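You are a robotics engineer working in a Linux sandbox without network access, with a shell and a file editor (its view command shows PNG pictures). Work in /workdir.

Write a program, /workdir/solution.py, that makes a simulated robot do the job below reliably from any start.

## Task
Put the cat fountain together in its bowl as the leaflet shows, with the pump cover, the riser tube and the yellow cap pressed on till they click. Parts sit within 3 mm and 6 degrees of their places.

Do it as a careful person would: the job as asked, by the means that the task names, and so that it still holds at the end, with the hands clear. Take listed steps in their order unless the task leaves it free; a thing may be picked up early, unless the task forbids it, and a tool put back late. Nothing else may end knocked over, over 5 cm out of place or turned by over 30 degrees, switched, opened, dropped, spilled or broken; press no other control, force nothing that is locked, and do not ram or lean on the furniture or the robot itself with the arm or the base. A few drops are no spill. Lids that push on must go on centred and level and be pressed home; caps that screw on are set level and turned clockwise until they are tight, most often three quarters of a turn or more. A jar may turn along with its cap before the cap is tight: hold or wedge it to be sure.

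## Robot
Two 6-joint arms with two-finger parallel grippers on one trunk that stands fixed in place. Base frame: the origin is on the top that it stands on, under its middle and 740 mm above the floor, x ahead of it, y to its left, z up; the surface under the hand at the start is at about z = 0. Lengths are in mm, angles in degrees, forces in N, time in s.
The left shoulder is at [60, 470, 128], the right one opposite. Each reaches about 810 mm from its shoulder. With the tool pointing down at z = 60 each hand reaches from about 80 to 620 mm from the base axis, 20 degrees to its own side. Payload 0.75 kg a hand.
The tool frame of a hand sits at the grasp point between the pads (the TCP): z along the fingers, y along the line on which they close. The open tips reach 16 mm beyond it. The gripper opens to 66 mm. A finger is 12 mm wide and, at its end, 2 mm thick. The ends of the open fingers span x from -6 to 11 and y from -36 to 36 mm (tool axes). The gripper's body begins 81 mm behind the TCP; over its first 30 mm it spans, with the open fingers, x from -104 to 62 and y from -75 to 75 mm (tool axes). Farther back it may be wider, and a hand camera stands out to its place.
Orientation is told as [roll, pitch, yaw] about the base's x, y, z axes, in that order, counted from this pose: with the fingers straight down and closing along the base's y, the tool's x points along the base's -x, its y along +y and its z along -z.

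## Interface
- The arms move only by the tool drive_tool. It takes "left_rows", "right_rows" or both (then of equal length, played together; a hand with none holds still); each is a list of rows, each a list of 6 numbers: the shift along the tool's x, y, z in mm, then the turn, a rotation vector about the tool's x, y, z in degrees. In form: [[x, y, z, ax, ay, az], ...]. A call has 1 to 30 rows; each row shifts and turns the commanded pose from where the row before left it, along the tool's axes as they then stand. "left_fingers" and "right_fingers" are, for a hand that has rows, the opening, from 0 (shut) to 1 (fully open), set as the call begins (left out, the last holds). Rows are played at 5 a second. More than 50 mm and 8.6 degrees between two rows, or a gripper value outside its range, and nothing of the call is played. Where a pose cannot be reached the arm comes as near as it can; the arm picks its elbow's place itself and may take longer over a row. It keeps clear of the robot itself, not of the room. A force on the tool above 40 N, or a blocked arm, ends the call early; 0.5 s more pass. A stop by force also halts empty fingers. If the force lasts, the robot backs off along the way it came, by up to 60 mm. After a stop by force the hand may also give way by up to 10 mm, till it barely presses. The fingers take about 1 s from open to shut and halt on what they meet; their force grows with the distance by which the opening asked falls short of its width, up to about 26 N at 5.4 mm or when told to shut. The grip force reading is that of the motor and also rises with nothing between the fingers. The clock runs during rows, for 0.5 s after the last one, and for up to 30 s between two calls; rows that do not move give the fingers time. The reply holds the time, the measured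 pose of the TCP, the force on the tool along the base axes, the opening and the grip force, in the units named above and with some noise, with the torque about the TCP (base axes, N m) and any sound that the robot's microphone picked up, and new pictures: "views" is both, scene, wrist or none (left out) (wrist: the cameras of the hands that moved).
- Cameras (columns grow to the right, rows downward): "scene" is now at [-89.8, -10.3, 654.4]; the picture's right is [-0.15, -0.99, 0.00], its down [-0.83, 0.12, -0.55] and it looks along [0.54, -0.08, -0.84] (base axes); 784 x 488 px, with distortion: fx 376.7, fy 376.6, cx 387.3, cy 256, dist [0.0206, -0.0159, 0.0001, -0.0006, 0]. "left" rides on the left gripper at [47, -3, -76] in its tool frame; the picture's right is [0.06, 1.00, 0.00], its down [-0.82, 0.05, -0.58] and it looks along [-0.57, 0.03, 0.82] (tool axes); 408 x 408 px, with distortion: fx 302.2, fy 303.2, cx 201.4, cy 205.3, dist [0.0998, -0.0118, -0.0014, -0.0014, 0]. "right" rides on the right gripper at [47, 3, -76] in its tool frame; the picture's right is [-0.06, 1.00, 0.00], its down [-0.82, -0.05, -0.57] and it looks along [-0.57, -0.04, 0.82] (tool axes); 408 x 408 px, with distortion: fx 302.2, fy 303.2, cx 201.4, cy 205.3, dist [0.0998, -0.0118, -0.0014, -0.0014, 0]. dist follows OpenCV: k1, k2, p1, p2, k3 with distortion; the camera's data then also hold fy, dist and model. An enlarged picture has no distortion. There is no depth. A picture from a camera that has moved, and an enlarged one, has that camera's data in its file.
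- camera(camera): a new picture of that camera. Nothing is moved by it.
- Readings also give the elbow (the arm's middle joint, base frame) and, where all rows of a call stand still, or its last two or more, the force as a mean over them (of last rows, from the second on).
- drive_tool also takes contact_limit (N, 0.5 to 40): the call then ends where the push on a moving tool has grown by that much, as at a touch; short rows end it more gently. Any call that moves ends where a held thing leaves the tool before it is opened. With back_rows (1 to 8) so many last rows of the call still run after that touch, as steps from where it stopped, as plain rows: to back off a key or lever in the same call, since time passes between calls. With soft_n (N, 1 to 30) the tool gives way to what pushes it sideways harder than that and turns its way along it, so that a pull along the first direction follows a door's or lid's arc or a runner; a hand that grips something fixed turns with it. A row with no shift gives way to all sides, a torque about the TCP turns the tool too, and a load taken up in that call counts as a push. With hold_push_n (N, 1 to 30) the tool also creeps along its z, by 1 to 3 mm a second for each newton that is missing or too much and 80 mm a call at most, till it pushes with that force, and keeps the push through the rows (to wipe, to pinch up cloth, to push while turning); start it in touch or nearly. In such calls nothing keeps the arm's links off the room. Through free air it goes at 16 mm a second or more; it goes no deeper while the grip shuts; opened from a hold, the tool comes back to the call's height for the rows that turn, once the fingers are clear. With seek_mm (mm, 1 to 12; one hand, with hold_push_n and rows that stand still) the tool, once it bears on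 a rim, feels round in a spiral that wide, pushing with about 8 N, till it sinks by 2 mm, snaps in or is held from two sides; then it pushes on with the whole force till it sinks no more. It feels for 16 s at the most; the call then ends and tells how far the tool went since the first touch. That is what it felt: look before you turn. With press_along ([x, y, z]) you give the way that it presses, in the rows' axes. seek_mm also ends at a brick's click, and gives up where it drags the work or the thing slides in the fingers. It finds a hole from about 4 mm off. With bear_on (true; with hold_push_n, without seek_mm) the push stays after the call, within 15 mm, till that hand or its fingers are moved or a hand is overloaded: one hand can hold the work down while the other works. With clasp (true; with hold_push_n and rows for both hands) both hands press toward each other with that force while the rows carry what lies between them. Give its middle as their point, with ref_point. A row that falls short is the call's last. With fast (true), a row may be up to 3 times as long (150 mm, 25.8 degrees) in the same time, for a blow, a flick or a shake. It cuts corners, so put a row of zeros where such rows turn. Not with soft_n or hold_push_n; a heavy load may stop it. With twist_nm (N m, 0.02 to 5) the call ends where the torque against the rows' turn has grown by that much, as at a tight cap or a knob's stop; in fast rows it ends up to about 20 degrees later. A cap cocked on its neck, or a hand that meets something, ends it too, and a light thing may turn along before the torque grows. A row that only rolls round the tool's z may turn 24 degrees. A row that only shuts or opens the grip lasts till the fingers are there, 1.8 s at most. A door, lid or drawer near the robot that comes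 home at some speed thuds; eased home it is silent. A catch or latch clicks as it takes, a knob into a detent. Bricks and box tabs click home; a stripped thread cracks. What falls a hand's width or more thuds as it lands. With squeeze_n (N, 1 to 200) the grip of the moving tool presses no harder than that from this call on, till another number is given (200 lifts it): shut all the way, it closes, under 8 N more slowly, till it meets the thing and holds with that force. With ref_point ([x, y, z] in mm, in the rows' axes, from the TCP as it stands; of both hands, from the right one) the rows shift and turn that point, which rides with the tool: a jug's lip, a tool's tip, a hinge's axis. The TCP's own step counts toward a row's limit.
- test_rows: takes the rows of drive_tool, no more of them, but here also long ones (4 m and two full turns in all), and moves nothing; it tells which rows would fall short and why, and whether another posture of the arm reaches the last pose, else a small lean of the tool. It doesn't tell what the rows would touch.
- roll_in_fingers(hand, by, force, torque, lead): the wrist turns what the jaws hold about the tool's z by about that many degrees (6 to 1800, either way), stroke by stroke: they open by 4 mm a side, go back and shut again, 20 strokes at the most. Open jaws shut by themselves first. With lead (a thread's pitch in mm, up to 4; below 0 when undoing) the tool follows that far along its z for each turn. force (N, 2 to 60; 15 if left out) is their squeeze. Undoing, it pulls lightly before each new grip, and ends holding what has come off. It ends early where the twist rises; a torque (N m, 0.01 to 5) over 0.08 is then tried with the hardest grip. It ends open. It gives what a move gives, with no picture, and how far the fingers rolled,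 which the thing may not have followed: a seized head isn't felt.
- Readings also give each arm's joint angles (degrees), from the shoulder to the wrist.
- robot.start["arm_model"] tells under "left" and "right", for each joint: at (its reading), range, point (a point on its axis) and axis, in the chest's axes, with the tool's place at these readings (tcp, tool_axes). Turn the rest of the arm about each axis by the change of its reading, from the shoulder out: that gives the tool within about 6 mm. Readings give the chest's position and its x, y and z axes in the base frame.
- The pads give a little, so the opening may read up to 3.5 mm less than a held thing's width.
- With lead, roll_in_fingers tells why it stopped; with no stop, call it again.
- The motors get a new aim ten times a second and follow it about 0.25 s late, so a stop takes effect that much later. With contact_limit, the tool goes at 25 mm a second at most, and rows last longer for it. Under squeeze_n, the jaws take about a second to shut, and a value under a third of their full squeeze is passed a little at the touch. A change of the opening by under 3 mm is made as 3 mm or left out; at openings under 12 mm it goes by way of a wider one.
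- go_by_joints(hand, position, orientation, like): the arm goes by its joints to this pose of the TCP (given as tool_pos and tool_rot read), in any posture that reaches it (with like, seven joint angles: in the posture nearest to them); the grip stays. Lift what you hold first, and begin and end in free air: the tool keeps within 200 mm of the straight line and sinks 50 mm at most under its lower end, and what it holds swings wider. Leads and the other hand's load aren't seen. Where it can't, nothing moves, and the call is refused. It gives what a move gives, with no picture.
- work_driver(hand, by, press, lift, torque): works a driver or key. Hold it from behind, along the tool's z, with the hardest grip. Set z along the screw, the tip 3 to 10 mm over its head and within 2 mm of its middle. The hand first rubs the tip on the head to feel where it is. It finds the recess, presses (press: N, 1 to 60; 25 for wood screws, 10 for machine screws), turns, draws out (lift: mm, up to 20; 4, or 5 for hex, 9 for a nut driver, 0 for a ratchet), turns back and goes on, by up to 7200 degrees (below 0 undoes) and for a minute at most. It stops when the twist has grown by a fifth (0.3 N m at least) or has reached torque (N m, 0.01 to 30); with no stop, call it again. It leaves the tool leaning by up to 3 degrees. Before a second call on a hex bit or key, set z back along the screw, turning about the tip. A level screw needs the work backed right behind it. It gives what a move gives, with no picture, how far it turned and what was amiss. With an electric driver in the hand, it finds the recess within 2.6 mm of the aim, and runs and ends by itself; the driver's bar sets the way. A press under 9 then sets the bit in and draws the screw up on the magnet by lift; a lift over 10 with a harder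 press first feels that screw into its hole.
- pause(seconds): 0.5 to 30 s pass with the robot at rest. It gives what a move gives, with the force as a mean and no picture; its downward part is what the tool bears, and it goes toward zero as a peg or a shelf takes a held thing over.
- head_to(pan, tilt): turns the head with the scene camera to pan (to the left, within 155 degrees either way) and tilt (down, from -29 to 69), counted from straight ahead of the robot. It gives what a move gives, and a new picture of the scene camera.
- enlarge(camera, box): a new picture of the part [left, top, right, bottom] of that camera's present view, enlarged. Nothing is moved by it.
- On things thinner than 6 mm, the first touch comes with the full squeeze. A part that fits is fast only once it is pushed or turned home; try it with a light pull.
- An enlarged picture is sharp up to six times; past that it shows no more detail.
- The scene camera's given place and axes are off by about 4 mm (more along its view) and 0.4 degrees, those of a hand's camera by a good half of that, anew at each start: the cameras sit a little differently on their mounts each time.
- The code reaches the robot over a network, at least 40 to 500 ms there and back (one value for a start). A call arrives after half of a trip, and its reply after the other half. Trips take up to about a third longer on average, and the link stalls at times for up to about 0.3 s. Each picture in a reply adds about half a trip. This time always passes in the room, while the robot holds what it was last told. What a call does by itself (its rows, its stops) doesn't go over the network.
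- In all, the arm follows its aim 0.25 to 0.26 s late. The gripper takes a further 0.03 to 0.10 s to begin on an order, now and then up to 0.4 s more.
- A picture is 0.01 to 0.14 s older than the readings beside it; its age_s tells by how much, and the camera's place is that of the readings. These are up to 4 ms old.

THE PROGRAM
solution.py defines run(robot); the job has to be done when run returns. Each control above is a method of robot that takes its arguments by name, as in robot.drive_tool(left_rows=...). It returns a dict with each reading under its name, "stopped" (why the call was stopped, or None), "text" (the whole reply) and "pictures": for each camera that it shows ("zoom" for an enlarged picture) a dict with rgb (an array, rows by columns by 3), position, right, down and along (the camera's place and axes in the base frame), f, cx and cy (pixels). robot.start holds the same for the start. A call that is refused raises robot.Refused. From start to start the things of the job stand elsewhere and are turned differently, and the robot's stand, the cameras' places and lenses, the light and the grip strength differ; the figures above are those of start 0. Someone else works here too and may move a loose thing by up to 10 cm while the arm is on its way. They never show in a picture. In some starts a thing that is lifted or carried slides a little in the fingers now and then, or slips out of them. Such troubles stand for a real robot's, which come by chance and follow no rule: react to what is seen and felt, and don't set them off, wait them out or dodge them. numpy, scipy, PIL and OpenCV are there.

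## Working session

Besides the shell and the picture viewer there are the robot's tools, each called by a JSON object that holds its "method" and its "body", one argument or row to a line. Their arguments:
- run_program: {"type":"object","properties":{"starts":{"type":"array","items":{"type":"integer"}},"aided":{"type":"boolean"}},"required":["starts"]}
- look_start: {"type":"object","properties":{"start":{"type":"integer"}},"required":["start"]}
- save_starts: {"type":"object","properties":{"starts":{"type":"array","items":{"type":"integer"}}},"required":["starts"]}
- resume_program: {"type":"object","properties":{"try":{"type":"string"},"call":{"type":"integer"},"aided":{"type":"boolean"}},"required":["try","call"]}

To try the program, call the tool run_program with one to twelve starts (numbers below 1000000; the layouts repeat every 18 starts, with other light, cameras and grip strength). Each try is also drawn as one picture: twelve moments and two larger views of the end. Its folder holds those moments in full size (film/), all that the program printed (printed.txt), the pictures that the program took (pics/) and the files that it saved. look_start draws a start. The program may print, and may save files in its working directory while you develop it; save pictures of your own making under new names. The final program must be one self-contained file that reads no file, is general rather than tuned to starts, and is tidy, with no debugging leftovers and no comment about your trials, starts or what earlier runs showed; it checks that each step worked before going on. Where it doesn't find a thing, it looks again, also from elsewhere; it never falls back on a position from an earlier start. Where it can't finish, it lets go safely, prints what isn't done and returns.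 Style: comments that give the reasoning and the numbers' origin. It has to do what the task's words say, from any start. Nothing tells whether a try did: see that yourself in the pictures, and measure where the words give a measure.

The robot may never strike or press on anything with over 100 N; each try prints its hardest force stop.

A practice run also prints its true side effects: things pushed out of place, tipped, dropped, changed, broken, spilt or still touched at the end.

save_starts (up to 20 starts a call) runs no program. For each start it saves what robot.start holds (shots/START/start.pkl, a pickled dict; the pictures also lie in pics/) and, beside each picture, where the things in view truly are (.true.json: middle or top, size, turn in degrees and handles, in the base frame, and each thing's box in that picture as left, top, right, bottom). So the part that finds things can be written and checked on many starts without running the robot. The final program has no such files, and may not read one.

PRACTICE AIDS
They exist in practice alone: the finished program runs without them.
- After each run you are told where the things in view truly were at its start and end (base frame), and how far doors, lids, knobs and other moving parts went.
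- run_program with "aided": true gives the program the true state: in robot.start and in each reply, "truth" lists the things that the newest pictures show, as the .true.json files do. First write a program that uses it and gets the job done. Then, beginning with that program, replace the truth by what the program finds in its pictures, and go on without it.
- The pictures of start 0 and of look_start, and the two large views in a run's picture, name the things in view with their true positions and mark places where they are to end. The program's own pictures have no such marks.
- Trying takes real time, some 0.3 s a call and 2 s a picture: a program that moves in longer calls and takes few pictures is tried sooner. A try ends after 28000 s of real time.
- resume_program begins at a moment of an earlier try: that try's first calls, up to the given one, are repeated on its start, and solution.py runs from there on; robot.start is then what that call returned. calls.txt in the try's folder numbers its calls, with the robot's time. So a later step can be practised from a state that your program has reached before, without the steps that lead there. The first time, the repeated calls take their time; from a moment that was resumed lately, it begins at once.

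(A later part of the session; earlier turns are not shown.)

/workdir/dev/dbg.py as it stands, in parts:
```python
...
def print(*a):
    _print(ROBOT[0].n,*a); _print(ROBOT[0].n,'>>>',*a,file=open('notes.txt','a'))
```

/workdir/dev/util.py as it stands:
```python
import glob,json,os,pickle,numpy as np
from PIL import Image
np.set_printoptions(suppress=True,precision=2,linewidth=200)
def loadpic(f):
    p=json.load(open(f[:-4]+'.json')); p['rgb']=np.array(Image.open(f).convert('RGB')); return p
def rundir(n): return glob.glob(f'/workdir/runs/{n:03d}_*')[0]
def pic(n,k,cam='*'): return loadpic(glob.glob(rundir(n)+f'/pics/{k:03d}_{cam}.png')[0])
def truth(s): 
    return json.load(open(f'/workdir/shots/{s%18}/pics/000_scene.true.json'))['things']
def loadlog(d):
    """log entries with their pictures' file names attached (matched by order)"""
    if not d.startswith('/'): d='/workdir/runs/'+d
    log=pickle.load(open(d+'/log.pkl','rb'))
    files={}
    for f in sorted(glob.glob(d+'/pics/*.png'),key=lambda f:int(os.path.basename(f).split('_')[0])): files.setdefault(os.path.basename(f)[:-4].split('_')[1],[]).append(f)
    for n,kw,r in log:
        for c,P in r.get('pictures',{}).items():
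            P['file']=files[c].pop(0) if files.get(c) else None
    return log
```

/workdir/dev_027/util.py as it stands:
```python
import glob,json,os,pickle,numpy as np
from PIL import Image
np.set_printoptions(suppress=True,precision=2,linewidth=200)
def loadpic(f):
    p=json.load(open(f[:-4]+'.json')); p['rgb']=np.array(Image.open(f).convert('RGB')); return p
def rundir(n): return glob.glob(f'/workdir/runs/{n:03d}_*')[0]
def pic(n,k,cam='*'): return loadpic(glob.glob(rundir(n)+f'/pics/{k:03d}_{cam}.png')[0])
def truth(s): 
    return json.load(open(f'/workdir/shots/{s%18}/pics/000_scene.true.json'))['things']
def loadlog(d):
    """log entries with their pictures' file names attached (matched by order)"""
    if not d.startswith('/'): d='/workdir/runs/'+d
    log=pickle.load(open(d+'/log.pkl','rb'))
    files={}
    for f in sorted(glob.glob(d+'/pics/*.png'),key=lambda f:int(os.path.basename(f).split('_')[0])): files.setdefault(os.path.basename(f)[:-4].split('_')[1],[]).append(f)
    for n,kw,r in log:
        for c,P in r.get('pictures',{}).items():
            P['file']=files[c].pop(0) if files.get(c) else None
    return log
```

{"method": "run_program", "body": {
  "starts": [44,49,50,51,48,52]
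}}

```text
start 44: the program ran to its end; ended at 791 s after 504 calls; force stops 0; side effects: none; picture: runs/032_start44/film.png
truly, at the start (base frame, mm): fountain bowl middle [377.0, 8.0, 36.0], turned -94.0 degrees; fountain pump middle [209.0, -82.0, 11.0], turned -168.0 degrees; impeller middle [141.0, 215.0, 11.0], turned 10.0 degrees; foam sleeve middle [99.0, 112.0, 13.0], turned -96.0 degrees; filter carrier middle [409.0, 215.0, 11.0], turned -5.0 degrees; filter cartridge middle [188.0, -214.0, 10.0], turned 7.0 degrees; filter cartridge middle [367.0, 370.0, 10.0], turned 9.0 degrees; drinking dish middle [598.0, -354.0, 11.0], turned 90.0 degrees; fountain flower middle [139.0, -335.0, 9.0], turned -140.0 degrees; pump cover middle [377.0, -359.0, 12.0], turned 105.0 degrees; riser tube middle [269.0, 238.0, 50.0], turned -106.0 degrees; bubbler cap middle [204.0, 472.0, 8.0], turned -130.0 degrees; drying holder middle [262.0, 213.0, 14.0], turned -106.0 degrees; leaflet middle [645.0, -4.0, 133.0], turned -95.0 degrees
truly, at the end (base frame, mm): fountain bowl middle [377.0, 8.0, 36.0], turned -94.0 degrees; filter carrier middle [376.0, 8.0, 55.0], turned -61.0 degrees; drinking dish middle [376.0, 9.0, 77.0], turned 148.0 degrees; fountain flower middle [376.0, 9.0, 97.0], turned -151.0 degrees; pump cover middle [377.0, 8.0, 38.0], turned 147.0 degrees; bubbler cap middle [377.0, 8.0, 116.0], turned -26.0 degrees; drying holder middle [262.0, 214.0, 14.0], turned -105.0 degrees
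504 The fountain is put together.

start 49: the program ran to its end; ended at 939 s after 605 calls; force stops 0; side effects: none; picture: runs/032_start49/film.png
truly, at the start (base frame, mm): fountain bowl middle [329.0, -148.0, 36.0], turned -95.0 degrees; fountain pump middle [427.0, -596.0, 11.0], turned 115.0 degrees; impeller middle [90.0, 212.0, 11.0], turned 124.0 degrees; foam sleeve middle [168.0, -126.0, 13.0], turned 44.0 degrees; filter carrier middle [349.0, 58.0, 11.0], turned -77.0 degrees; filter cartridge middle [236.0, -580.0, 10.0], turned 44.0 degrees; filter cartridge middle [318.0, 237.0, 10.0], turned -3.0 degrees; drinking dish middle [396.0, -382.0, 11.0], turned 8.0 degrees; fountain flower middle [176.0, -251.0, 9.0], turned -170.0 degrees; pump cover middle [90.0, -257.0, 12.0], turned 133.0 degrees; riser tube middle [147.0, 140.0, 50.0], turned -58.0 degrees; bubbler cap middle [461.0, 261.0, 8.0], turned 28.0 degrees; drying holder middle [161.0, 118.0, 14.0], turned -58.0 degrees; leaflet middle [610.0, -223.0, 133.0], turned -89.0 degrees
truly, at the end (base frame, mm): fountain bowl middle [329.0, -148.0, 36.0], turned -95.0 degrees; fountain pump middle [329.0, -148.0, 19.0], turned 173.0 degrees; foam sleeve middle [329.0, -148.0, 28.0], turned 49.0 degrees; filter cartridge middle [292.0, -147.0, 57.0], turned 90.0 degrees; drinking dish middle [329.0, -148.0, 77.0], turned 60.0 degrees; fountain flower middle [329.0, -147.0, 97.0], turned 179.0 degrees; bubbler cap middle [329.0, -148.0, 116.0], turned -47.0 degrees; leaflet middle [610.0, -223.0, 133.0], turned -89.0 degrees; drying holder middle [160.0, 118.0, 14.0], turned -57.0 degrees
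225 Trouble: the foam sleeve is not to be seen in its place
605 The fountain is put together.

start 50: the program ran to its end; ended at 769 s after 469 calls; force stops 0; side effects: none; picture: runs/032_start50/film.png
truly, at the start (base frame, mm): fountain bowl middle [401.0, -11.0, 36.0], turned -94.0 degrees; fountain pump middle [48.0, -280.0, 11.0], turned -65.0 degrees; impeller middle [506.0, 370.0, 11.0], turned 163.0 degrees; foam sleeve middle [251.0, -46.0, 13.0], turned 179.0 degrees; filter carrier middle [390.0, 178.0, 11.0], turned -88.0 degrees; filter cartridge middle [526.0, -402.0, 10.0], turned -40.0 degrees; filter cartridge middle [358.0, 420.0, 10.0], turned 69.0 degrees; drinking dish middle [415.0, -205.0, 11.0], turned -90.0 degrees; fountain flower middle [247.0, -233.0, 9.0], turned -176.0 degrees; pump cover middle [295.0, -394.0, 12.0], turned -162.0 degrees; riser tube middle [209.0, 192.0, 50.0], turned -61.0 degrees; bubbler cap middle [112.0, 248.0, 8.0], turned 158.0 degrees; drying holder middle [222.0, 169.0, 14.0], turned -61.0 degrees; leaflet middle [619.0, 109.0, 133.0], turned -88.0 degrees
truly, at the end (base frame, mm): fountain bowl middle [401.0, -11.0, 36.0], turned -94.0 degrees; foam sleeve middle [401.0, -10.0, 28.0], turned 168.0 degrees; filter carrier middle [390.0, 178.0, 11.0], turned -88.0 degrees; filter cartridge middle [526.0, -402.0, 10.0], turned -40.0 degrees; filter cartridge middle [358.0, 420.0, 10.0], turned 69.0 degrees; drinking dish middle [415.0, -205.0, 11.0], turned -90.0 degrees; fountain flower middle [247.0, -233.0, 9.0], turned -176.0 degrees; pump cover middle [401.0, -10.0, 38.0], turned -123.0 degrees; riser tube middle [401.0, -10.0, 78.0], turned 167.0 degrees; bubbler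 cap middle [112.0, 248.0, 8.0], turned 158.0 degrees; drying holder middle [221.0, 170.0, 14.0], turned -62.0 degrees
273 Trouble: the left arm was stopped: stopped in row 7 (left hand): the held thing left the tool; the commanded pose is now the measured one
388 Trouble: the riser tube is not seated
404 Trouble: the pump cover is not where it was
420 Trouble: the pump cover is not where it was
436 Trouble: the pump cover is not where it was
452 Trouble: the pump cover is not where it was
468 Trouble: the pump cover is not where it was
469 Not fitted: riser tube, filter carrier, filter cartridge, filter cartridge, drinking dish, flower, yellow cap

start 51: the program ran to its end; ended at 1063 s after 600 calls; force stops 0; side effects: none; picture: runs/032_start51/film.png
truly, at the start (base frame, mm): fountain bowl middle [322.0, -150.0, 36.0], turned -92.0 degrees; fountain pump middle [161.0, -191.0, 11.0], turned -173.0 degrees; impeller middle [420.0, 278.0, 11.0], turned 88.0 degrees; foam sleeve middle [151.0, 241.0, 13.0], turned -47.0 degrees; filter carrier middle [383.0, 83.0, 11.0], turned -1.0 degrees; filter cartridge middle [272.0, -617.0, 10.0], turned 131.0 degrees; filter cartridge middle [290.0, 250.0, 10.0], turned 5.0 degrees; drinking dish middle [348.0, -405.0, 11.0], turned -80.0 degrees; fountain flower middle [95.0, -337.0, 9.0], turned -165.0 degrees; pump cover middle [191.0, -491.0, 12.0], turned -90.0 degrees; riser tube middle [184.0, 65.0, 50.0], turned -96.0 degrees; bubbler cap middle [249.0, -29.0, 8.0], turned 36.0 degrees; drying holder middle [181.0, 40.0, 14.0], turned -96.0 degrees; leaflet middle [611.0, -111.0, 133.0], turned -97.0 degrees
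truly, at the end (base frame, mm): fountain bowl middle [322.0, -150.0, 36.0], turned -92.0 degrees; filter cartridge middle [351.0, -177.0, 57.0], turned -135.0 degrees; drinking dish middle [322.0, -150.0, 77.0], turned -45.0 degrees; fountain flower middle [322.0, -150.0, 97.0], turned 165.0 degrees; bubbler cap middle [322.0, -150.0, 116.0], turned 53.0 degrees
240 Trouble: the foam sleeve is not to be seen in its place
600 The fountain is put together.

start 48: the program ran to its end; ended at 688 s after 423 calls; force stops 0; side effects: none; picture: runs/032_start48/film.png
truly, at the start (base frame, mm): fountain bowl middle [317.0, -102.0, 36.0], turned -95.0 degrees; fountain pump middle [135.0, -214.0, 11.0], turned -88.0 degrees; impeller middle [264.0, 29.0, 11.0], turned 131.0 degrees; foam sleeve middle [18.0, 231.0, 13.0], turned -132.0 degrees; filter carrier middle [430.0, 88.0, 11.0], turned -90.0 degrees; filter cartridge middle [452.0, -561.0, 10.0], turned -75.0 degrees; filter cartridge middle [332.0, 292.0, 10.0], turned -96.0 degrees; drinking dish middle [397.0, -333.0, 11.0], turned 3.0 degrees; fountain flower middle [206.0, -366.0, 9.0], turned -65.0 degrees; pump cover middle [279.0, -551.0, 12.0], turned 47.0 degrees; riser tube middle [127.0, 173.0, 50.0], turned -63.0 degrees; bubbler cap middle [282.0, 405.0, 8.0], turned 102.0 degrees; drying holder middle [139.0, 150.0, 14.0], turned -63.0 degrees; leaflet middle [660.0, -206.0, 133.0], turned -84.0 degrees
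truly, at the end (base frame, mm): fountain bowl middle [317.0, -102.0, 36.0], turned -95.0 degrees; fountain pump middle [317.0, -103.0, 21.0], turned -102.0 degrees; foam sleeve middle [317.0, -102.0, 29.0], turned -128.0 degrees; filter carrier middle [430.0, 88.0, 11.0], turned -90.0 degrees; filter cartridge middle [452.0, -561.0, 10.0], turned -75.0 degrees; filter cartridge middle [332.0, 292.0, 10.0], turned -96.0 degrees; drinking dish middle [397.0, -333.0, 11.0], turned 3.0 degrees; fountain flower middle [206.0, -366.0, 9.0], turned -65.0 degrees; pump cover middle [317.0, -101.0, 40.0], turned 125.0 degrees; riser tube middle [316.0, -98.0, 80.0], turned 156.0 degrees; bubbler cap middle [282.0, 405.0, 8.0], turned 102.0 degrees; drying holder middle [139.0, 150.0, 14.0], turned -64.0 degrees
219 Trouble: the foam sleeve is not seated
313 Trouble: the riser tube is not seated
331 Trouble: the pump cover is not where it was
349 Trouble: the pump cover is not where it was
367 Trouble: the pump cover is not where it was
385 Trouble: the pump cover is not where it was
403 Trouble: the pump cover is not where it was
421 Trouble: the pump cover is not where it was
423 Not fitted: riser tube, filter carrier, filter cartridge, filter cartridge, drinking dish, flower, yellow cap

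start 52: the program ran to its end; ended at 1050 s after 634 calls; force stops 0; side effects: none; picture: runs/032_start52/film.png
truly, at the start (base frame, mm): fountain bowl middle [360.0, -100.0, 36.0], turned -90.0 degrees; fountain pump middle [201.0, -100.0, 11.0], turned 65.0 degrees; impeller middle [492.0, -103.0, 11.0], turned 59.0 degrees; foam sleeve middle [98.0, 70.0, 13.0], turned 74.0 degrees; filter carrier middle [404.0, 114.0, 11.0], turned -86.0 degrees; filter cartridge middle [515.0, -556.0, 10.0], turned 96.0 degrees; filter cartridge middle [421.0, 343.0, 10.0], turned -105.0 degrees; drinking dish middle [361.0, -323.0, 11.0], turned -83.0 degrees; fountain flower middle [355.0, -495.0, 9.0], turned -27.0 degrees; pump cover middle [151.0, -229.0, 12.0], turned 139.0 degrees; riser tube middle [264.0, 174.0, 50.0], turned -92.0 degrees; bubbler cap middle [217.0, -20.0, 8.0], turned -111.0 degrees; drying holder middle [263.0, 148.0, 14.0], turned -92.0 degrees; leaflet middle [656.0, -173.0, 133.0], turned -84.0 degrees
truly, at the end (base frame, mm): fountain bowl middle [360.0, -100.0, 36.0], turned -90.0 degrees; fountain pump middle [359.0, -100.0, 19.0], turned 76.0 degrees; impeller middle [360.0, -100.0, 25.0], turned -51.0 degrees; foam sleeve middle [360.0, -100.0, 28.0], turned 55.0 degrees; filter carrier middle [404.0, 114.0, 11.0], turned -86.0 degrees; filter cartridge middle [515.0, -556.0, 10.0], turned 96.0 degrees; filter cartridge middle [421.0, 343.0, 10.0], turned -105.0 degrees; drinking dish middle [361.0, -323.0, 11.0], turned -83.0 degrees; fountain flower middle [355.0, -495.0, 9.0], turned -27.0 degrees; pump cover middle [359.0, -100.0, 38.0], turned 101.0 degrees; riser tube middle [359.0, -101.0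, 78.0], turned -157.0 degrees; bubbler cap middle [217.0, -20.0, 8.0], turned -111.0 degrees; drying holder middle [264.0, 149.0, 14.0], turned -93.0 degrees
58 Trouble: the right arm was stopped: stopped in row 10 (right hand): the held thing left the tool; the commanded pose is now the measured one
251 Trouble: the foam sleeve is not seated
268 Trouble: the foam sleeve is not where it was
323 Trouble: the foam sleeve is not to be seen in its place
345 Trouble: the pump cover is not where it was
437 Trouble: the left arm was stopped: stopped in row 8 (left hand): the held thing left the tool; the commanded pose is now the measured one
553 Trouble: the riser tube is not seated
569 Trouble: the pump cover is not where it was
585 Trouble: the pump cover is not where it was
601 Trouble: the pump cover is not where it was
617 Trouble: the pump cover is not where it was
633 Trouble: the pump cover is not where it was
634 Not fitted: riser tube, filter carrier, filter cartridge, filter cartridge, drinking dish, flower, yellow cap
```

```bash
cd /workdir/dev; cat > n.sh <<'EOF'
#!/bin/bash
grep -v -E 'confirm|leaflet' /workdir/runs/$1/notes.txt | awk -v a=$2 -v b=$3 '$1>=a && $1<=b' | cut -c1-150
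EOF
chmod +x n.sh; echo 49; ./n.sh 032_start49 205 290; echo 51; ./n.sh 032_start51 220 275; echo 48; ./n.sh 032_start48 200 335
```

```text
49
205 hold foam sleeve 0.66/225 d[ 0.3 -0.2 -0.1 -0.4 -0. -0. ] sq0.83
219 lined up 1.1 [-0.4 0.5 -1.2 -0.5 0.3 0.1]
220 down 15.4 [ 1.4 -0.3 17. -0.1 -0.1 -0.1] [1.2 0.4 0.6]
221 down 8.8 [ 1.9 -0.3 11.7 0.3 -0.3 -0.2] [ 0.8 -0.1 2.3]
225 inspect foam sleeve 0.32/286 d[-1.3 3.9 -2.7 8.7 5.7 0.2]
225 >>> Trouble: the foam sleeve is not to be seen in its place
227 rim 0.83/166 d[ 0.3 0.3 -0. 0. 0. 0. ]
228 rim 0.91/278 d[-0.4 -0.2 -0. 0. 0. 0. ]
241 examine foam sleeve 0.44/122 d[0. 0. 0. 0. 0. 0.] [ 338.6 -139.8 12. ] 3
241 examine foam sleeve 0.79/193 d[0. 0. 0. 0. 0. 0.] [ 328.4 -144.8 31.4] 23
242 near foam sleeve 0.82/395 d[ 0. 0.1 0.5 0.2 -0.4 0.4]
242 PLAN foam sleeve right 2 0
243 rim 0.86/197 d[ 0.1 -0. -0. 0. 0. 0. ]
246 sight bowl 0.66/347 d[ 0.3 0.3 0.4 0. -0.1 0. ]
247 sight pump cover 0.35/444 d[-0.7 0.7 0. 0.4 -0.1 -0. ]
250 pick foam sleeve 0.86/292 d[ 0.1 -0.6 -0.2 -0.1 0. 0. ]
252 pick foam sleeve 0.82/291 d[-0.1 0.1 0.2 -0. -0. -0. ]
255 grip [-0.6 -0.5 -0.8] 5.9 5.75
257 hold foam sleeve 0.75/203 d[-0.3 -0.5 -0.1 1.6 -2.5 -0.9] sq0.88
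261 rim 0.84/164 d[ 0.1 0. -0. 0. 0. 0. ]
264 hold foam sleeve 0.74/205 d[ 0. 0.3 -1. 0.4 0.2 -0. ] sq0.85
267 lined up 0.4 [ 0.2 0.7 -1.7 -0.2 0.2 0. ]
268 down 15.4 [ 0.2 1.6 16.7 0.3 -0.1 0.1] [0.7 2.4 1.6]
269 down 8.4 [ 0.2 -0.4 8.4 -0. -0.1 -0.3] [ 1.4 1. -0.3]
273 inspect foam sleeve 0.87/350 d[ 0.1 -0.1 -0.2 0.1 0.1 -0. ]
275 PLAN riser tube right 28 20
276 rim 0.84/149 d[ 0.1 -0. -0. 0. 0. 0. ]
279 sight bowl 0.79/384 d[ 0.3 -0. -0.1 -0. 0. 0. ]
280 sight pump cover 0.82/354 d[-0.2 -0.1 -0.2 -0.2 0.2 -0. ]
284 pick riser tube 0.85/221 d[-2.8 -2.1 -0.1 0.2 0.4 0. ]
287 pick riser tube 0.79/254 d[-0.1 0.1 -0.4 0.2 0.4 0. ]
51
222 grip [ 0. -0.2 0.1] 5.0 5.75
224 hold foam sleeve 0.82/203 d[-1.2 -0.4 -1.9 -0.2 0.2 0. ] sq0.80
228 rim 0.90/210 d[ 0. -0. -0. -0. 0. -0.]
231 hold foam sleeve 0.84/204 d[-0.4 -0.3 3.3 0.3 -0. 0. ] sq0.78
234 lined up 0.2 [ 1.9 -0.1 -2.1 -0.3 0.1 0.1]
235 down 15.4 [ 1.5 -1. 16.8 0. -0.3 -0. ] [1.3 0.1 1.3]
236 down 9.2 [ 2.5 -1.2 11.6 0.1 -0.3 -0.1] [ 0.5 -1.7 3. ]
240 inspect foam sleeve 0.32/311 d[-1.7 1.3 0.2 7.8 7. 0. ]
240 >>> Trouble: the foam sleeve is not to be seen in its place
242 rim 0.93/164 d[ 0.2 0.2 -0. -0. 0. -0. ]
243 rim 0.96/278 d[-0.2 -0.2 -0. 0. 0. -0. ]
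256 examine foam sleeve 0.42/102 d[0. 0. 0. 0. 0. 0.] [ 316.5 -148.6 4.6] 4
256 examine foam sleeve 0.80/191 d[0. 0. 0. 0. 0. 0.] [ 318.1 -146. 31.3] 25
257 near foam sleeve 0.81/392 d[-0.1 -0. 0.5 -0.1 -0.2 -0. ]
257 PLAN foam sleeve right 2 0
258 rim 0.91/188 d[ 0. -0. -0. -0. 0. -0.]
261 sight bowl 0.69/338 d[-0.1 0. 0.1 0.1 -0.1 -0. ]
262 sight pump cover 0.42/420 d[-0.6 0.7 -0. 0.2 0. 0. ]
265 pick foam sleeve 0.85/283 d[ 0.1 -0.8 0.2 -0.1 0.1 0.1]
267 pick foam sleeve 0.84/280 d[-0.1 -0.1 0.1 -0.1 -0.1 0. ]
271 grip [ 1.1 0.3 -0.2] 5.6 5.75
273 hold foam sleeve 0.57/200 d[ 0.5 1.3 0.1 -0.1 -0.1 0. ] sq0.85
48
201 hold foam sleeve 0.70/196 d[-0.8 -0.9 -1.7 -0.4 -0.1 -0. ] sq0.78
205 rim 0.87/164 d[ 0.1 -0. -0. 0. 0. -0. ]
208 hold foam sleeve 0.72/199 d[ 0.4 0.2 -0.4 -0. -0. -0. ] sq0.78
213 lined up 0.2 [ 0.3 0.3 -1.8 -0.2 0.1 -0. ]
214 down 15.4 [-0.9 1.9 16.8 0.3 -0.2 0.1] [0. 1. 2.]
215 down 7.3 [-1.3 3.6 9.6 0.6 -0.1 0.4] [0.6 1.1 1.9]
219 inspect foam sleeve 0.45/365 d[ -1.7 2.4 11.6 -0. -10.3 0. ]
219 >>> Trouble: the foam sleeve is not seated
221 rim 0.86/164 d[ 0.3 0.2 0. 0. -0. 0. ]
222 rim 0.91/278 d[-0.2 -0.2 -0. -0. 0. -0. ]
231 PLAN foam sleeve right 1 0
232 rim 0.90/278 d[ 0.1 -0. 0. -0. -0. -0. ]
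235 sight bowl 0.71/339 d[ 0.3 -0.6 -0.6 0. -0.1 -0. ]
236 sight pump cover 0.55/409 d[ 0.2 0.3 0.3 -0.2 -0.1 -0. ]
239 pick foam sleeve 0.42/316 d[ 0.6 -0.5 0.3 -2.5 -3.9 -0.5]
241 pick foam sleeve 0.55/301 d[ 0.8 -1.1 3.2 -1.4 -2.5 -0.2]
249 grip [-0.6 -0.7 -1. ] 5.9 5.75
251 hold foam sleeve 0.73/205 d[-0.4 0.2 1. 2.1 -0.9 0.7] sq0.90
255 rim 0.89/208 d[ 0. -0. -0. -0. 0. -0.]
258 hold foam sleeve 0.80/202 d[-0.4 -0.3 3.1 0.4 -0.1 0. ] sq0.75
266 lined up 0.5 [ 1.1 0.3 -1. -0.2 0.2 0. ]
267 down 13.9 [-0.6 -0.4 14.4 -0. -0. 0. ] [-0.8 0.3 -0.3]
271 inspect foam sleeve 0.88/335 d[-1.2 0.5 -0.1 -0. 0.1 0. ]
274 PLAN riser tube left 39 20
275 rim 0.89/278 d[ 0. -0. -0. -0. 0. -0.]
279 sight bowl 0.70/393 d[ 0.3 0.1 0.5 -0. -0.1 -0. ]
280 sight pump cover 0.77/312 d[-0.5 -0.7 0. 0.2 -0.1 0. ]
284 pick riser tube 0.85/219 d[ 0.7 -0.2 1.3 -0. -0.1 -0. ]
287 pick riser tube 0.81/254 d[ 0.3 -0.6 -0.6 -0.1 -0.1 -0. ]
291 grip [ 0.3 0.5 -0.6] 13.2 14.6
293 hold riser tube 0.82/110 d[ 0.2 0.2 -0.3 -0.1 -0.1 -0. ]
298 rim 0.88/142 d[ 0.1 -0. 0. 0. 0. -0. ]
301 hold riser tube 0.89/108 d[ 0.1 -0.4 0. -0.2 0. -0. ]
304 lined up 0.4 [-0.3 1.4 -3.7 0.8 0.3 0.1]
305 down -2.0 [-0. 0.4 0.7 -0.1 0. 0.2] [ 0. -0.8 0.9]
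306 press 10 [ 1. -0.3 13.8]
308 heard snap
308 press 17 [ 3.6 -3.6 19.8]
313 inspect riser tube 0.40/225 d[-0.5 1.9 2. -6.8 -6.7 0. ]
313 >>> Trouble: the riser tube is not seated
316 rim 0.89/164 d[ 0.2 0.2 -0. -0. -0. 0. ]
317 rim 0.91/278 d[-0.2 -0.2 -0. -0. 0. -0. ]
325 PLAN riser tube right 1 0
326 rim 0.91/278 d[ 0. -0. 0. -0. -0. -0.]
330 sight bowl 0.75/333 d[-0.2 -0.1 -0.2 0. -0.1 0. ]
331 sight pump cover 0.31/391 d[-0.4 1. 2.9 -0.4 -1.5 0. ]
331 >>> Trouble: the pump cover is not where it was
334 rim 0.87/164 d[ 0.2 0.2 -0. -0. -0. -0. ]
335 rim 0.91/278 d[-0.2 -0.2 0. -0. -0. -0. ]
```

```bash
cd /workdir/dev; echo 50; ./n.sh 032_start50 255 405; echo 52; ./n.sh 032_start52 45 110;  ./n.sh 032_start52 230 570
```

```text
50
257 rim 0.86/186 d[ 0.1 -0. 0. -0. 0. -0. ]
260 hold riser tube 0.75/89 d[ 0.4 1. -0.1 -0.1 0.1 0. ]
265 lined up 0.6 [ 2.2 -0.1 0.3 0.2 -0.4 0. ]
266 down -2.0 [-0.5 -1.6 2. -0.5 -0.4 -0.2] [ 2.4 -2.4 0.9]
267 press 10 [ 1.6 -3.7 14. ]
269 press 17 [-0.9 -0.7 19.9]
271 press 24 [ 0.9 -3.6 21.2]
273 >>> Trouble: the left arm was stopped: stopped in row 7 (left hand): the held thing left the tool; the commanded pose is now the measured one
281 rim 0.83/166 d[ 0.4 0.1 -0. -0. 0. -0. ]
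282 rim 0.84/280 d[-0.4 -0.2 0. -0. 0. 0. ]
294 examine riser tube 0.83/174 d[0. 0. 0. 0. 0. 0.] [399.6 -14.2 119.5] 179
295 near riser tube 0.82/209 d[ 0.6 1. -2.5 -0.2 0.1 -0. ]
295 TURN right 32 131 90 [ 189.8 -123.3 7.3]
298 pick riser tube 0.37/66 d[-0.3 1.2 -1.7 -0.1 -0.3 -0. ]
300 pick riser tube 0.63/120 d[-0.4 0.3 0.1 -1. -0.3 -0. ]
304 grip [-0.1 0.3 1.9] 13.1 14.6
306 hold riser tube 0.80/77 d[-1. 1.3 0.8 -0.4 0.5 -0. ]
310 hold riser tube 0.85/72 d[-0.4 -1.1 -4. -1.1 0.3 -0.2]
314 TURN right 28 60 0 [ 120. -220. 0.]
318 pick riser tube 0.90/100 d[ 1.8 -1.9 1.8 0.1 -0. 0. ]
320 pick riser tube 0.73/168 d[ 0. 0.4 -0.9 -0. 0. 0.1]
329 grip [0.9 0.1 0.7] 13.4 14.6
331 hold riser tube 0.70/105 d[ 1. 1. 0.3 0.4 -0.1 -0.8]
336 hold riser tube 0.69/107 d[ 0.4 0.6 -0.4 0. -0. -0. ]
340 PLAN riser tube right 11 10
341 rim 0.86/225 d[-0.1 -0.1 0. -0. 0. -0. ]
344 sight bowl 0.73/302 d[-0.1 -0.5 -0. 0. -0.1 0. ]
345 sight pump cover 0.67/384 d[-0.3 1.1 0.1 0.2 -0.3 -0. ]
348 pick riser tube 0.75/198 d[ 0.8 -0.6 3.7 0.6 -0. -0. ]
350 pick riser tube 0.70/216 d[-0.3 -0.2 -0.2 0.6 0. 0. ]
357 grip [-0.1 -1.2 -0.2] 13.4 14.6
359 hold riser tube 0.80/107 d[ 0.2 1.6 -2.7 1.7 -0.1 -0. ]
363 rim 0.88/214 d[-0. -0.1 0. -0. 0. -0. ]
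366 hold riser tube 0.73/106 d[-0.6 -1.1 2.8 0.8 -0.7 0. ]
373 lined up 0.5 [ 0. -0. -3.8 -0.6 0.4 -0.1]
374 down -2.0 [ 0.5 1.1 2.6 0.4 -0.2 0.1] [0.5 1.6 3.2]
375 press 10 [-1.2 -1.5 13. ]
377 press 17 [ 2.3 3.8 19.1]
379 press 24 [ 2. 2.5 21. ]
381 press 30 [ 1. 1.2 15.5]
383 press 35 [-0.1 -0.4 32.3]
388 inspect riser tube 0.73/192 d[ 0.3 1. -0.1 0.7 -0.3 -0. ]
388 >>> Trouble: the riser tube is not seated
390 rim 0.81/166 d[ 0.5 0.2 -0. -0. 0. -0. ]
391 rim 0.83/280 d[-0.5 -0.2 -0. -0. 0. -0. ]
399 PLAN riser tube right 15 10
400 rim 0.85/280 d[-0. -0.1 0. -0. 0. -0. ]
403 sight bowl 0.69/293 d[-0.1 0.3 -0.3 0. -0.1 0. ]
404 sight pump cover 0.24/360 d[ 0.3 0.6 0. 0.2 -0.3 -0. ]
404 >>> Trouble: the pump cover is not where it was
52
47 pick pump 0.69/317 d[-1.2 3.9 2.2 -0.1 0.2 -0. ]
50 pick pump 0.67/407 d[ 0.1 -0.1 0.3 0.1 -0.2 -0. ]
54 grip [0.6 0.2 0.2] 44.2 46
56 hold pump 0.63/358 d[ 0.1 -0.2 -0.2 0.2 -0.1 0. ]
58 >>> Trouble: the right arm was stopped: stopped in row 10 (right hand): the held thing left the tool; the commanded pose is now the measured one
64 rim 0.92/166 d[ 0.2 0.1 0. -0. 0. -0. ]
65 rim 0.92/279 d[-0.2 -0.1 -0. -0. 0. -0. ]
83 examine pump 0.72/166 d[0. 0. 0. 0. 0. 0.] [ 330.5 -107.5 11.1] 14
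84 near pump 0.70/418 d[ 0.6 0.3 0.9 0.6 -2.5 0.2]
84 PLAN pump right 9 10
85 rim 0.90/194 d[ 0.1 -0. -0. -0. 0. -0. ]
88 sight bowl 0.78/384 d[ 0. -0.1 -0.2 0.1 0. 0. ]
91 pick pump 0.71/249 d[ 0.3 -0.4 0.4 0.3 -0.8 0. ]
93 pick pump 0.69/316 d[0.2 0. 0.3 0.1 0. 0. ]
102 grip [ 0.5 -0. 1.5] 44.7 46
104 hold pump 0.71/347 d[-0.8 -0.2 -0.2 -0.5 1. -0.1]
108 rim 0.89/196 d[ 0. -0. 0. -0. 0. 0.]
230 grip [-0.3 -1.1 -1.3] 4.6 5.75
232 hold foam sleeve 0.86/205 d[-0. -1.5 -1. 0.3 0.1 0. ] sq0.78
236 rim 0.89/210 d[ 0. -0. 0. -0. 0. 0.]
239 hold foam sleeve 0.82/204 d[-0.1 -0.3 -0.3 -0.3 -0.1 0. ] sq0.78
245 lined up 0.3 [ 0. -0.9 -2.4 -0.6 0.4 0. ]
246 down 15.4 [ 2. -0.8 16.4 0. -0.2 -0.3] [0.9 0. 2.2]
247 down 8.6 [ 2.8 -1. 11.9 0.2 -0.4 -0.1] [ 1.7 -0.5 2.5]
251 inspect foam sleeve 0.37/330 d[-0.6 -0.6 -0.3 4.5 5.4 -0.1]
251 >>> Trouble: the foam sleeve is not seated
253 rim 0.92/166 d[ 0.2 0.1 0. -0. 0. 0. ]
254 rim 0.94/278 d[-0.2 -0.1 -0. -0. 0. -0. ]
263 RELAY foam sleeve 22 18.798135837772364
266 pick foam sleeve 0.35/292 d[-0.6 0.9 0.4 0.9 0.8 -0. ]
268 pick foam sleeve 0.32/277 d[ 0.3 -0.2 -0.8 -0.6 -0.9 -0. ]
268 >>> Trouble: the foam sleeve is not where it was
273 rim 0.92/166 d[ 0.2 0.1 0. -0. 0. 0. ]
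274 rim 0.93/279 d[-0.2 -0.2 -0. -0. 0. -0. ]
287 examine foam sleeve 0.42/104 d[0. 0. 0. 0. 0. 0.] [ 374.2 -107.3 7.5] 6
287 examine foam sleeve 0.83/193 d[0. 0. 0. 0. 0. 0.] [ 364.1 -105.6 30.9] 24
288 near foam sleeve 0.82/393 d[-0. 0.1 0.3 0.1 -0.4 -0.1]
288 PLAN foam sleeve right 2 0
289 rim 0.90/197 d[ 0. -0. 0. -0. 0. -0.]
292 sight bowl 0.65/338 d[ 0.2 0.1 0.1 0. -0.1 0. ]
293 sight pump cover 0.42/425 d[-0. 0.3 -0. 0.1 0.1 -0. ]
296 pick foam sleeve 0.84/289 d[-0.1 -0.5 0.1 -0.1 0.1 0. ]
298 pick foam sleeve 0.82/290 d[ 0.3 -0.1 0.1 0. -0.1 -0. ]
305 grip [1. 0.2 0.3] 5.7 5.75
307 hold foam sleeve 0.72/198 d[ 0.3 -0.2 0.4 0.1 -0.9 -0.3] sq0.85
311 rim 0.88/168 d[ 0.1 -0. 0. -0. 0. 0. ]
314 hold foam sleeve 0.72/196 d[-0.1 0.2 1.6 0.3 -0.5 -0. ] sq0.80
317 lined up 0.4 [ 0.3 0.8 -0.7 -0. -0.1 0.2]
318 down 15.4 [-1. 2. 18. 0.4 -0.1 0. ] [-0.2 2.3 1.4]
319 down 10.0 [-1.5 3.7 13.8 0.6 -0.1 0.5] [-0.1 0.4 2.9]
323 inspect foam sleeve 0.32/362 d[-1.5 -1.6 0.9 -9.2 -0.7 -0.1]
323 >>> Trouble: the foam sleeve is not to be seen in its place
325 rim 0.92/166 d[ 0.2 0.1 0. 0. 0. -0. ]
326 rim 0.93/279 d[-0.2 -0.2 -0. -0. 0. -0. ]
339 examine foam sleeve 0.47/94 d[0. 0. 0. 0. 0. 0.] [371.7 -93.9 6.4] 12
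339 examine foam sleeve 0.90/196 d[0. 0. 0. 0. 0. 0.] [ 364.5 -104.7 31.4] 24
340 near foam sleeve 0.92/400 d[-0. 0.1 0.2 0. -0. 0. ]
340 PLAN foam sleeve right 2 0
341 rim 0.91/193 d[ 0. -0. 0. -0. 0. -0.]
344 sight bowl 0.76/331 d[ 0. -0.2 -0. 0. -0.1 -0. ]
345 sight pump cover 0.31/406 d[ 0.3 0.2 -0. 0.1 -0.1 0. ]
345 >>> Trouble: the pump cover is not where it was
347 rim 0.92/166 d[ 0.2 0.1 0. -0. 0. -0. ]
348 rim 0.93/279 d[-0.2 -0.1 -0. -0. 0. -0. ]
357 PLAN foam sleeve right 2 0
358 rim 0.93/278 d[-0. -0. 0. -0. 0. -0.]
361 sight bowl 0.74/334 d[ 0.1 -0.1 0. 0.1 -0.1 -0. ]
362 sight pump cover 0.33/413 d[ 0.3 0.2 0.1 -0. -0.1 -0. ]
365 pick foam sleeve 0.89/289 d[-0.3 -0.4 0.3 -0.1 0.1 -0.1]
367 pick foam sleeve 0.89/286 d[ 0. 0.2 -0.1 0. -0.1 0. ]
375 grip [ 0. 0.5 -0.5] 5.5 5.75
377 hold foam sleeve 0.58/210 d[ 0.2 -0.7 -0.9 0.5 -0.9 0.4] sq0.88
381 rim 0.90/214 d[ 0. -0. 0. -0. 0. -0.]
384 hold foam sleeve 0.66/207 d[ 0.5 0.2 -0.2 0.2 0. -0. ] sq0.83
388 lined up 0.5 [ 0.7 1.3 -1.5 0. 0. 0. ]
389 down 15.4 [ 1.6 -0.2 17.4 0.2 -0.3 -0.1] [0.3 0.3 1.9]
390 down 8.0 [ 0.3 -0.2 12.1 0.2 -0.1 -0. ] [-1.7 -1.6 0.6]
394 inspect foam sleeve 0.90/345 d[ 0.3 0.4 -0.1 0.1 0.1 0. ]
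394 PLAN riser tube left 58 30
395 rim 0.89/198 d[ 0. -0. 0. -0. 0. -0.]
400 sight bowl 0.76/387 d[ 0. -0.2 0.4 -0.1 0. 0. ]
401 sight pump cover 0.78/350 d[ 0.6 -0.4 -0.2 -0. 0.2 -0. ]
405 pick riser tube 0.55/219 d[ 7.3 2.4 -2.5 -0. -0.4 0. ]
407 pick riser tube 0.69/119 d[-0.1 0.4 -0.2 1. -1.3 0. ]
410 grip [-0.4 -0.4 0.7] 13.0 14.6
412 hold riser tube 0.78/178 d[-0.8 0.7 -4.4 0.3 0.2 0. ]
417 rim 0.89/162 d[ 0.1 -0. 0. 0. 0. -0. ]
420 hold riser tube 0.75/184 d[-1.2 -1.4 -1. -0.5 0.2 0. ]
431 lined up 0.4 [-0.4 -0.7 -0.7 0. 0.3 0.1]
432 down -2.0 [ 0.5 -0.9 -0.8 -0.2 -0.1 -0.2] [ 1.2 -2. -0.3]
433 press 10 [ 0.2 -2.7 11.6]
435 press 17 [ 0.4 -3.4 21.6]
437 >>> Trouble: the left arm was stopped: stopped in row 8 (left hand): the held thing left the tool; the commanded pose is now the measured one
445 rim 0.92/166 d[ 0.2 0.1 -0. 0. 0. -0. ]
446 rim 0.94/278 d[-0.2 -0.1 -0. -0. 0. -0. ]
458 examine riser tube 0.91/177 d[0. 0. 0. 0. 0. 0.] [ 364.2 -105.9 116.5] 179
459 near riser tube 0.86/220 d[ 0.1 0.2 -0.7 -0.1 0.1 0. ]
459 TURN right 31 131 90 [149.8 -63.3 7.3]
462 pick riser tube 0.84/32 d[ 9.3 -9.2 -9.9 -0.3 -0.1 -0. ]
464 pick riser tube 0.36/119 d[ 1. 0.7 0.5 -0.2 0.5 0. ]
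468 grip [-0.5 0.8 -2.1] 12.5 14.6
470 hold riser tube 0.60/69 d[-0.4 0.2 2.9 0.8 0.9 0. ]
475 hold riser tube 0.56/65 d[ 0.6 1.1 -0.7 -2.1 0.6 -0.2]
480 TURN right 28 60 0 [ 120. -240. 0.]
484 pick riser tube 0.89/95 d[-7. 3.2 0.9 0.4 -0.1 4.3]
487 pick riser tube 0.75/161 d[ 0. 0.7 -1.2 -0.5 0.1 0.1]
491 grip [ 1.1 -0.2 0.4] 13.2 14.6
493 hold riser tube 0.65/104 d[ 1.7 0.4 -0. 0.4 -0.1 -1.9]
498 hold riser tube 0.72/105 d[-0.1 0.7 -0.5 -0.1 0.2 0. ]
502 PLAN riser tube right 0 0
503 rim 0.96/149 d[-0. -0. 0. -0. -0. 0.]
506 sight bowl 0.82/324 d[-0. 0.4 -0.6 0.1 -0.2 -0. ]
507 sight pump cover 0.74/395 d[-0.2 1. 0.1 0.1 -0.1 0. ]
510 pick riser tube 0.73/209 d[-0.2 1.1 2.1 0.2 -0.1 -0. ]
512 pick riser tube 0.75/226 d[-0.1 -0.1 -2.5 0.4 -0.1 -0. ]
517 grip [ 0.4 -0.8 0.1] 13.2 14.6
519 hold riser tube 0.66/96 d[-0.4 -0.4 3.9 0.3 0. -0. ]
523 rim 0.89/212 d[ 0. -0. 0. -0. 0. 0.]
526 hold riser tube 0.74/94 d[-0.2 0. 0.6 0.4 -0.1 -0. ]
538 lined up 0.8 [ 2. 1.4 3.8 0.1 -0.2 -0.1]
539 down -2.0 [ 1.7 1.8 4.2 0.5 -0.4 0.1] [ 1.2 -0.5 4.8]
540 press 10 [-0.5 -0.6 14.8]
542 press 17 [-0.1 0.2 19.2]
544 press 24 [ 1.5 1.4 21.8]
546 press 30 [ 2.2 2. 21.8]
548 press 35 [ 3.6 4.1 21. ]
553 inspect riser tube 0.75/215 d[-0.6 -1.1 -0.3 0.2 -0.1 -0. ]
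553 >>> Trouble: the riser tube is not seated
555 rim 0.92/166 d[ 0.2 0.1 0. -0. 0. 0. ]
556 rim 0.93/279 d[-0.2 -0.2 -0. -0. 0. -0. ]
564 PLAN riser tube right 0 0
565 rim 0.93/278 d[ 0. -0. -0. -0. 0. -0.]
568 sight bowl 0.81/331 d[ 0.1 0.1 0.1 0.1 -0.2 0. ]
569 sight pump cover 0.18/384 d[-0.3 -0.6 0.1 -0.1 -0.1 0. ]
569 >>> Trouble: the pump cover is not where it was
```

```bash
cd /workdir/dev; cat > s5.py <<'EOF'
import glob,re
for d in sorted(glob.glob('/workdir/runs/0[23]*/notes.txt')):
    cur=None; out={}
    for l in open(d):
        m=re.match(r'\d+ PLAN (.*) (left|right) (\d+) (\d+)',l)
        if m: cur=m[1]; out.setdefault(cur,[]).append('%s%s:'%(m[2][0],m[4]))
        elif ' press ' in l and cur:
            w=l.replace('[',' ').replace(']',' ').split(); out[cur].append('%s(%.0f)'%(w[2],float(w[-1])))
        elif 'heard snap' in l and cur: out[cur].append('*')
        elif ' push ' in l and cur: out[cur].append('P')
    if any(k in out for k in('riser tube',)): print(d.split('/')[3],' | '.join(' '.join(out.get(k,[])) for k in ('pump cover','riser tube','yellow cap')))
EOF
python3 s5.py
python3 - <<'EOF'
from util import *
for run,a,b,h in (('032_start50',265,275,'left'),('032_start50',373,386,'right'),('032_start52',431,439,'left'),('032_start52',538,551,'right')):
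    log=loadlog(run)
    for n in range(a,b):
        r=log[n][2]
        if h+'_tool_pos' in r: print(n,log[n][0],r[h+'_tool_pos'],r[h+'_tool_rot'],r[h+'_gripper_width'],r[h+'_gripper_force'],r.get(h+'_mean force'),r.get('heard'),r['stopped'] and r['stopped'][:40])
    print()
EOF
```

```text
265 drive_tool [402.2, -4.2, 113.7] [-2.2, 14.6, 99.8] 13.4 29.4 None None None
266 drive_tool [399.4, -4.9, 105.3] [-2.1, 15.3, 99.5] 13.4 30.2 None None None
267 drive_tool [399.1, -3.3, 104.0] [-2.7, 14.6, 99.0] 13.4 29.9 [1.64, -3.72, 14.04] None None
268 drive_tool [399.0, -3.3, 104.3] [-2.9, 14.5, 98.9] 13.4 29.9 None None None
269 drive_tool [397.5, 1.3, 102.5] [-3.7, 12.7, 98.1] 13.4 30.4 [-0.88, -0.74, 19.86] None None
270 drive_tool [397.1, 1.3, 103.6] [-3.9, 12.6, 98.0] 13.4 30.7 None None None
271 drive_tool [394.6, 8.6, 95.7] [-4.2, 9.9, 97.4] 13.4 30.5 [0.86, -3.55, 21.19] None None
272 drive_tool [394.2, 9.2, 96.2] [-4.4, 9.5, 97.2] 13.1 29.9 None None None
273 drive_tool [383.1, 33.1, 42.1] [-1.3, 0.3, 97.2] 0.0 23.7 None None stopped in row 7 (left hand): the held t
274 go_by_joints [383.4, 32.8, 42.1] [-1.4, 0.4, 97.2] 0.0 23.9 None None None

373 drive_tool [401.1, -6.5, 113.9] [-0.6, -6.3, 58.0] 13.1 30.1 None None None
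374 drive_tool [400.8, -6.5, 110.4] [-0.6, -7.5, 58.2] 13.1 30.2 None None None
375 drive_tool [399.7, -7.7, 109.7] [-0.5, -7.1, 58.2] 13.1 29.8 [-1.19, -1.46, 13.05] None None
376 drive_tool [398.7, -9.0, 111.7] [-0.5, -6.8, 58.2] 13.1 30.3 None None None
377 drive_tool [398.5, -9.9, 109.4] [-0.6, -6.5, 58.2] 12.8 29.9 [2.32, 3.77, 19.07] None None
378 drive_tool [398.1, -10.9, 110.1] [-0.6, -6.2, 58.2] 12.8 29.9 None None None
379 drive_tool [395.9, -14.7, 99.7] [-0.6, -4.4, 58.3] 12.5 29.8 [1.97, 2.46, 21.02] None None
380 drive_tool [396.0, -15.0, 100.0] [-0.7, -4.4, 58.2] 12.5 30.1 None None None
381 drive_tool [391.2, -24.0, 69.5] [-0.8, 0.1, 58.3] 1.0 30.0 [1.01, 1.25, 15.46] None None
382 drive_tool [391.2, -24.3, 70.7] [-0.9, 0.2, 58.3] 1.0 30.1 None None None
383 drive_tool [389.8, -26.3, 68.9] [-1.0, 1.1, 58.4] 1.0 29.8 [-0.14, -0.37, 32.29] None None
384 drive_tool [389.9, -26.8, 70.4] [-1.0, 1.3, 58.3] 1.0 30.4 None None None
385 drive_tool [389.6, -27.2, 67.5] [-1.0, 1.4, 58.3] 11.8 0.1 [-0.12, -0.6, -0.76] None None

431 drive_tool [362.5, -86.4, 111.4] [-0.2, 25.9, 105.2] 13.0 28.4 None None None
432 drive_tool [362.7, -86.4, 101.3] [-0.6, 26.2, 104.6] 13.0 27.9 None None None
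433 drive_tool [361.6, -84.0, 97.5] [-1.4, 25.1, 103.9] 12.8 28.2 [0.15, -2.74, 11.61] None None
434 drive_tool [361.0, -84.4, 97.8] [-1.3, 25.1, 103.7] 12.8 28.3 None None None
435 drive_tool [360.1, -80.3, 97.2] [-2.8, 23.5, 102.4] 12.8 28.0 [0.38, -3.44, 21.55] None None
436 drive_tool [359.0, -79.9, 98.5] [-3.0, 23.1, 102.1] 12.8 27.5 None None None
437 drive_tool [352.6, -55.7, 48.8] [-2.9, 14.2, 101.5] 0.0 21.8 [0.19, -1.76, 11.55] None stopped in row 8 (left hand): the held t
438 go_by_joints [352.5, -55.5, 48.8] [-2.9, 14.1, 101.5] 0.0 21.7 None None None

538 drive_tool [362.5, -95.9, 115.9] [1.1, 0.9, 44.5] 13.2 28.3 None None None
539 drive_tool [361.9, -96.0, 106.3] [1.2, 0.4, 44.6] 13.0 28.1 None None None
540 drive_tool [360.8, -96.9, 105.6] [1.2, 0.7, 44.6] 13.0 27.6 [-0.54, -0.55, 14.77] None None
541 drive_tool [360.8, -97.0, 105.8] [1.2, 0.7, 44.6] 13.0 28.2 None None None
542 drive_tool [360.4, -97.4, 105.0] [1.2, 0.8, 44.6] 12.8 27.8 [-0.06, 0.25, 19.15] None None
543 drive_tool [360.4, -97.4, 105.2] [1.2, 0.8, 44.7] 12.8 27.8 None None None
544 drive_tool [359.7, -98.2, 100.7] [1.2, 1.1, 44.7] 12.8 27.4 [1.51, 1.42, 21.8] None None
545 drive_tool [359.4, -98.8, 100.9] [1.1, 1.2, 44.7] 12.8 28.3 None None None
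546 drive_tool [358.0, -100.2, 89.9] [1.1, 2.4, 44.7] 12.8 28.0 [2.23, 2.05, 21.83] None None
547 drive_tool [357.9, -100.6, 90.1] [1.0, 2.5, 44.7] 12.5 27.6 None None None
548 drive_tool [355.7, -102.4, 74.1] [1.0, 4.0, 44.6] 12.5 28.1 [3.65, 4.1, 21.03] None None
549 drive_tool [355.8, -102.4, 73.9] [0.9, 3.9, 44.6] 12.5 28.1 None None None
550 drive_tool [356.1, -102.0, 74.0] [1.0, 3.8, 44.6] 23.5 0.1 [0.79, 1.31, 0.12] None None
Traceback (most recent call last):
  File "/workdir/dev/s5.py", line 8, in <module>
    w=l.replace('[',' ').replace(']',' ').split(); out[cur].append('%s(%.0f)'%(w[2],float(w[-1])))
                                                                                    ~~~~~^^^^^^^
ValueError: could not convert string to float: "snap'"
```

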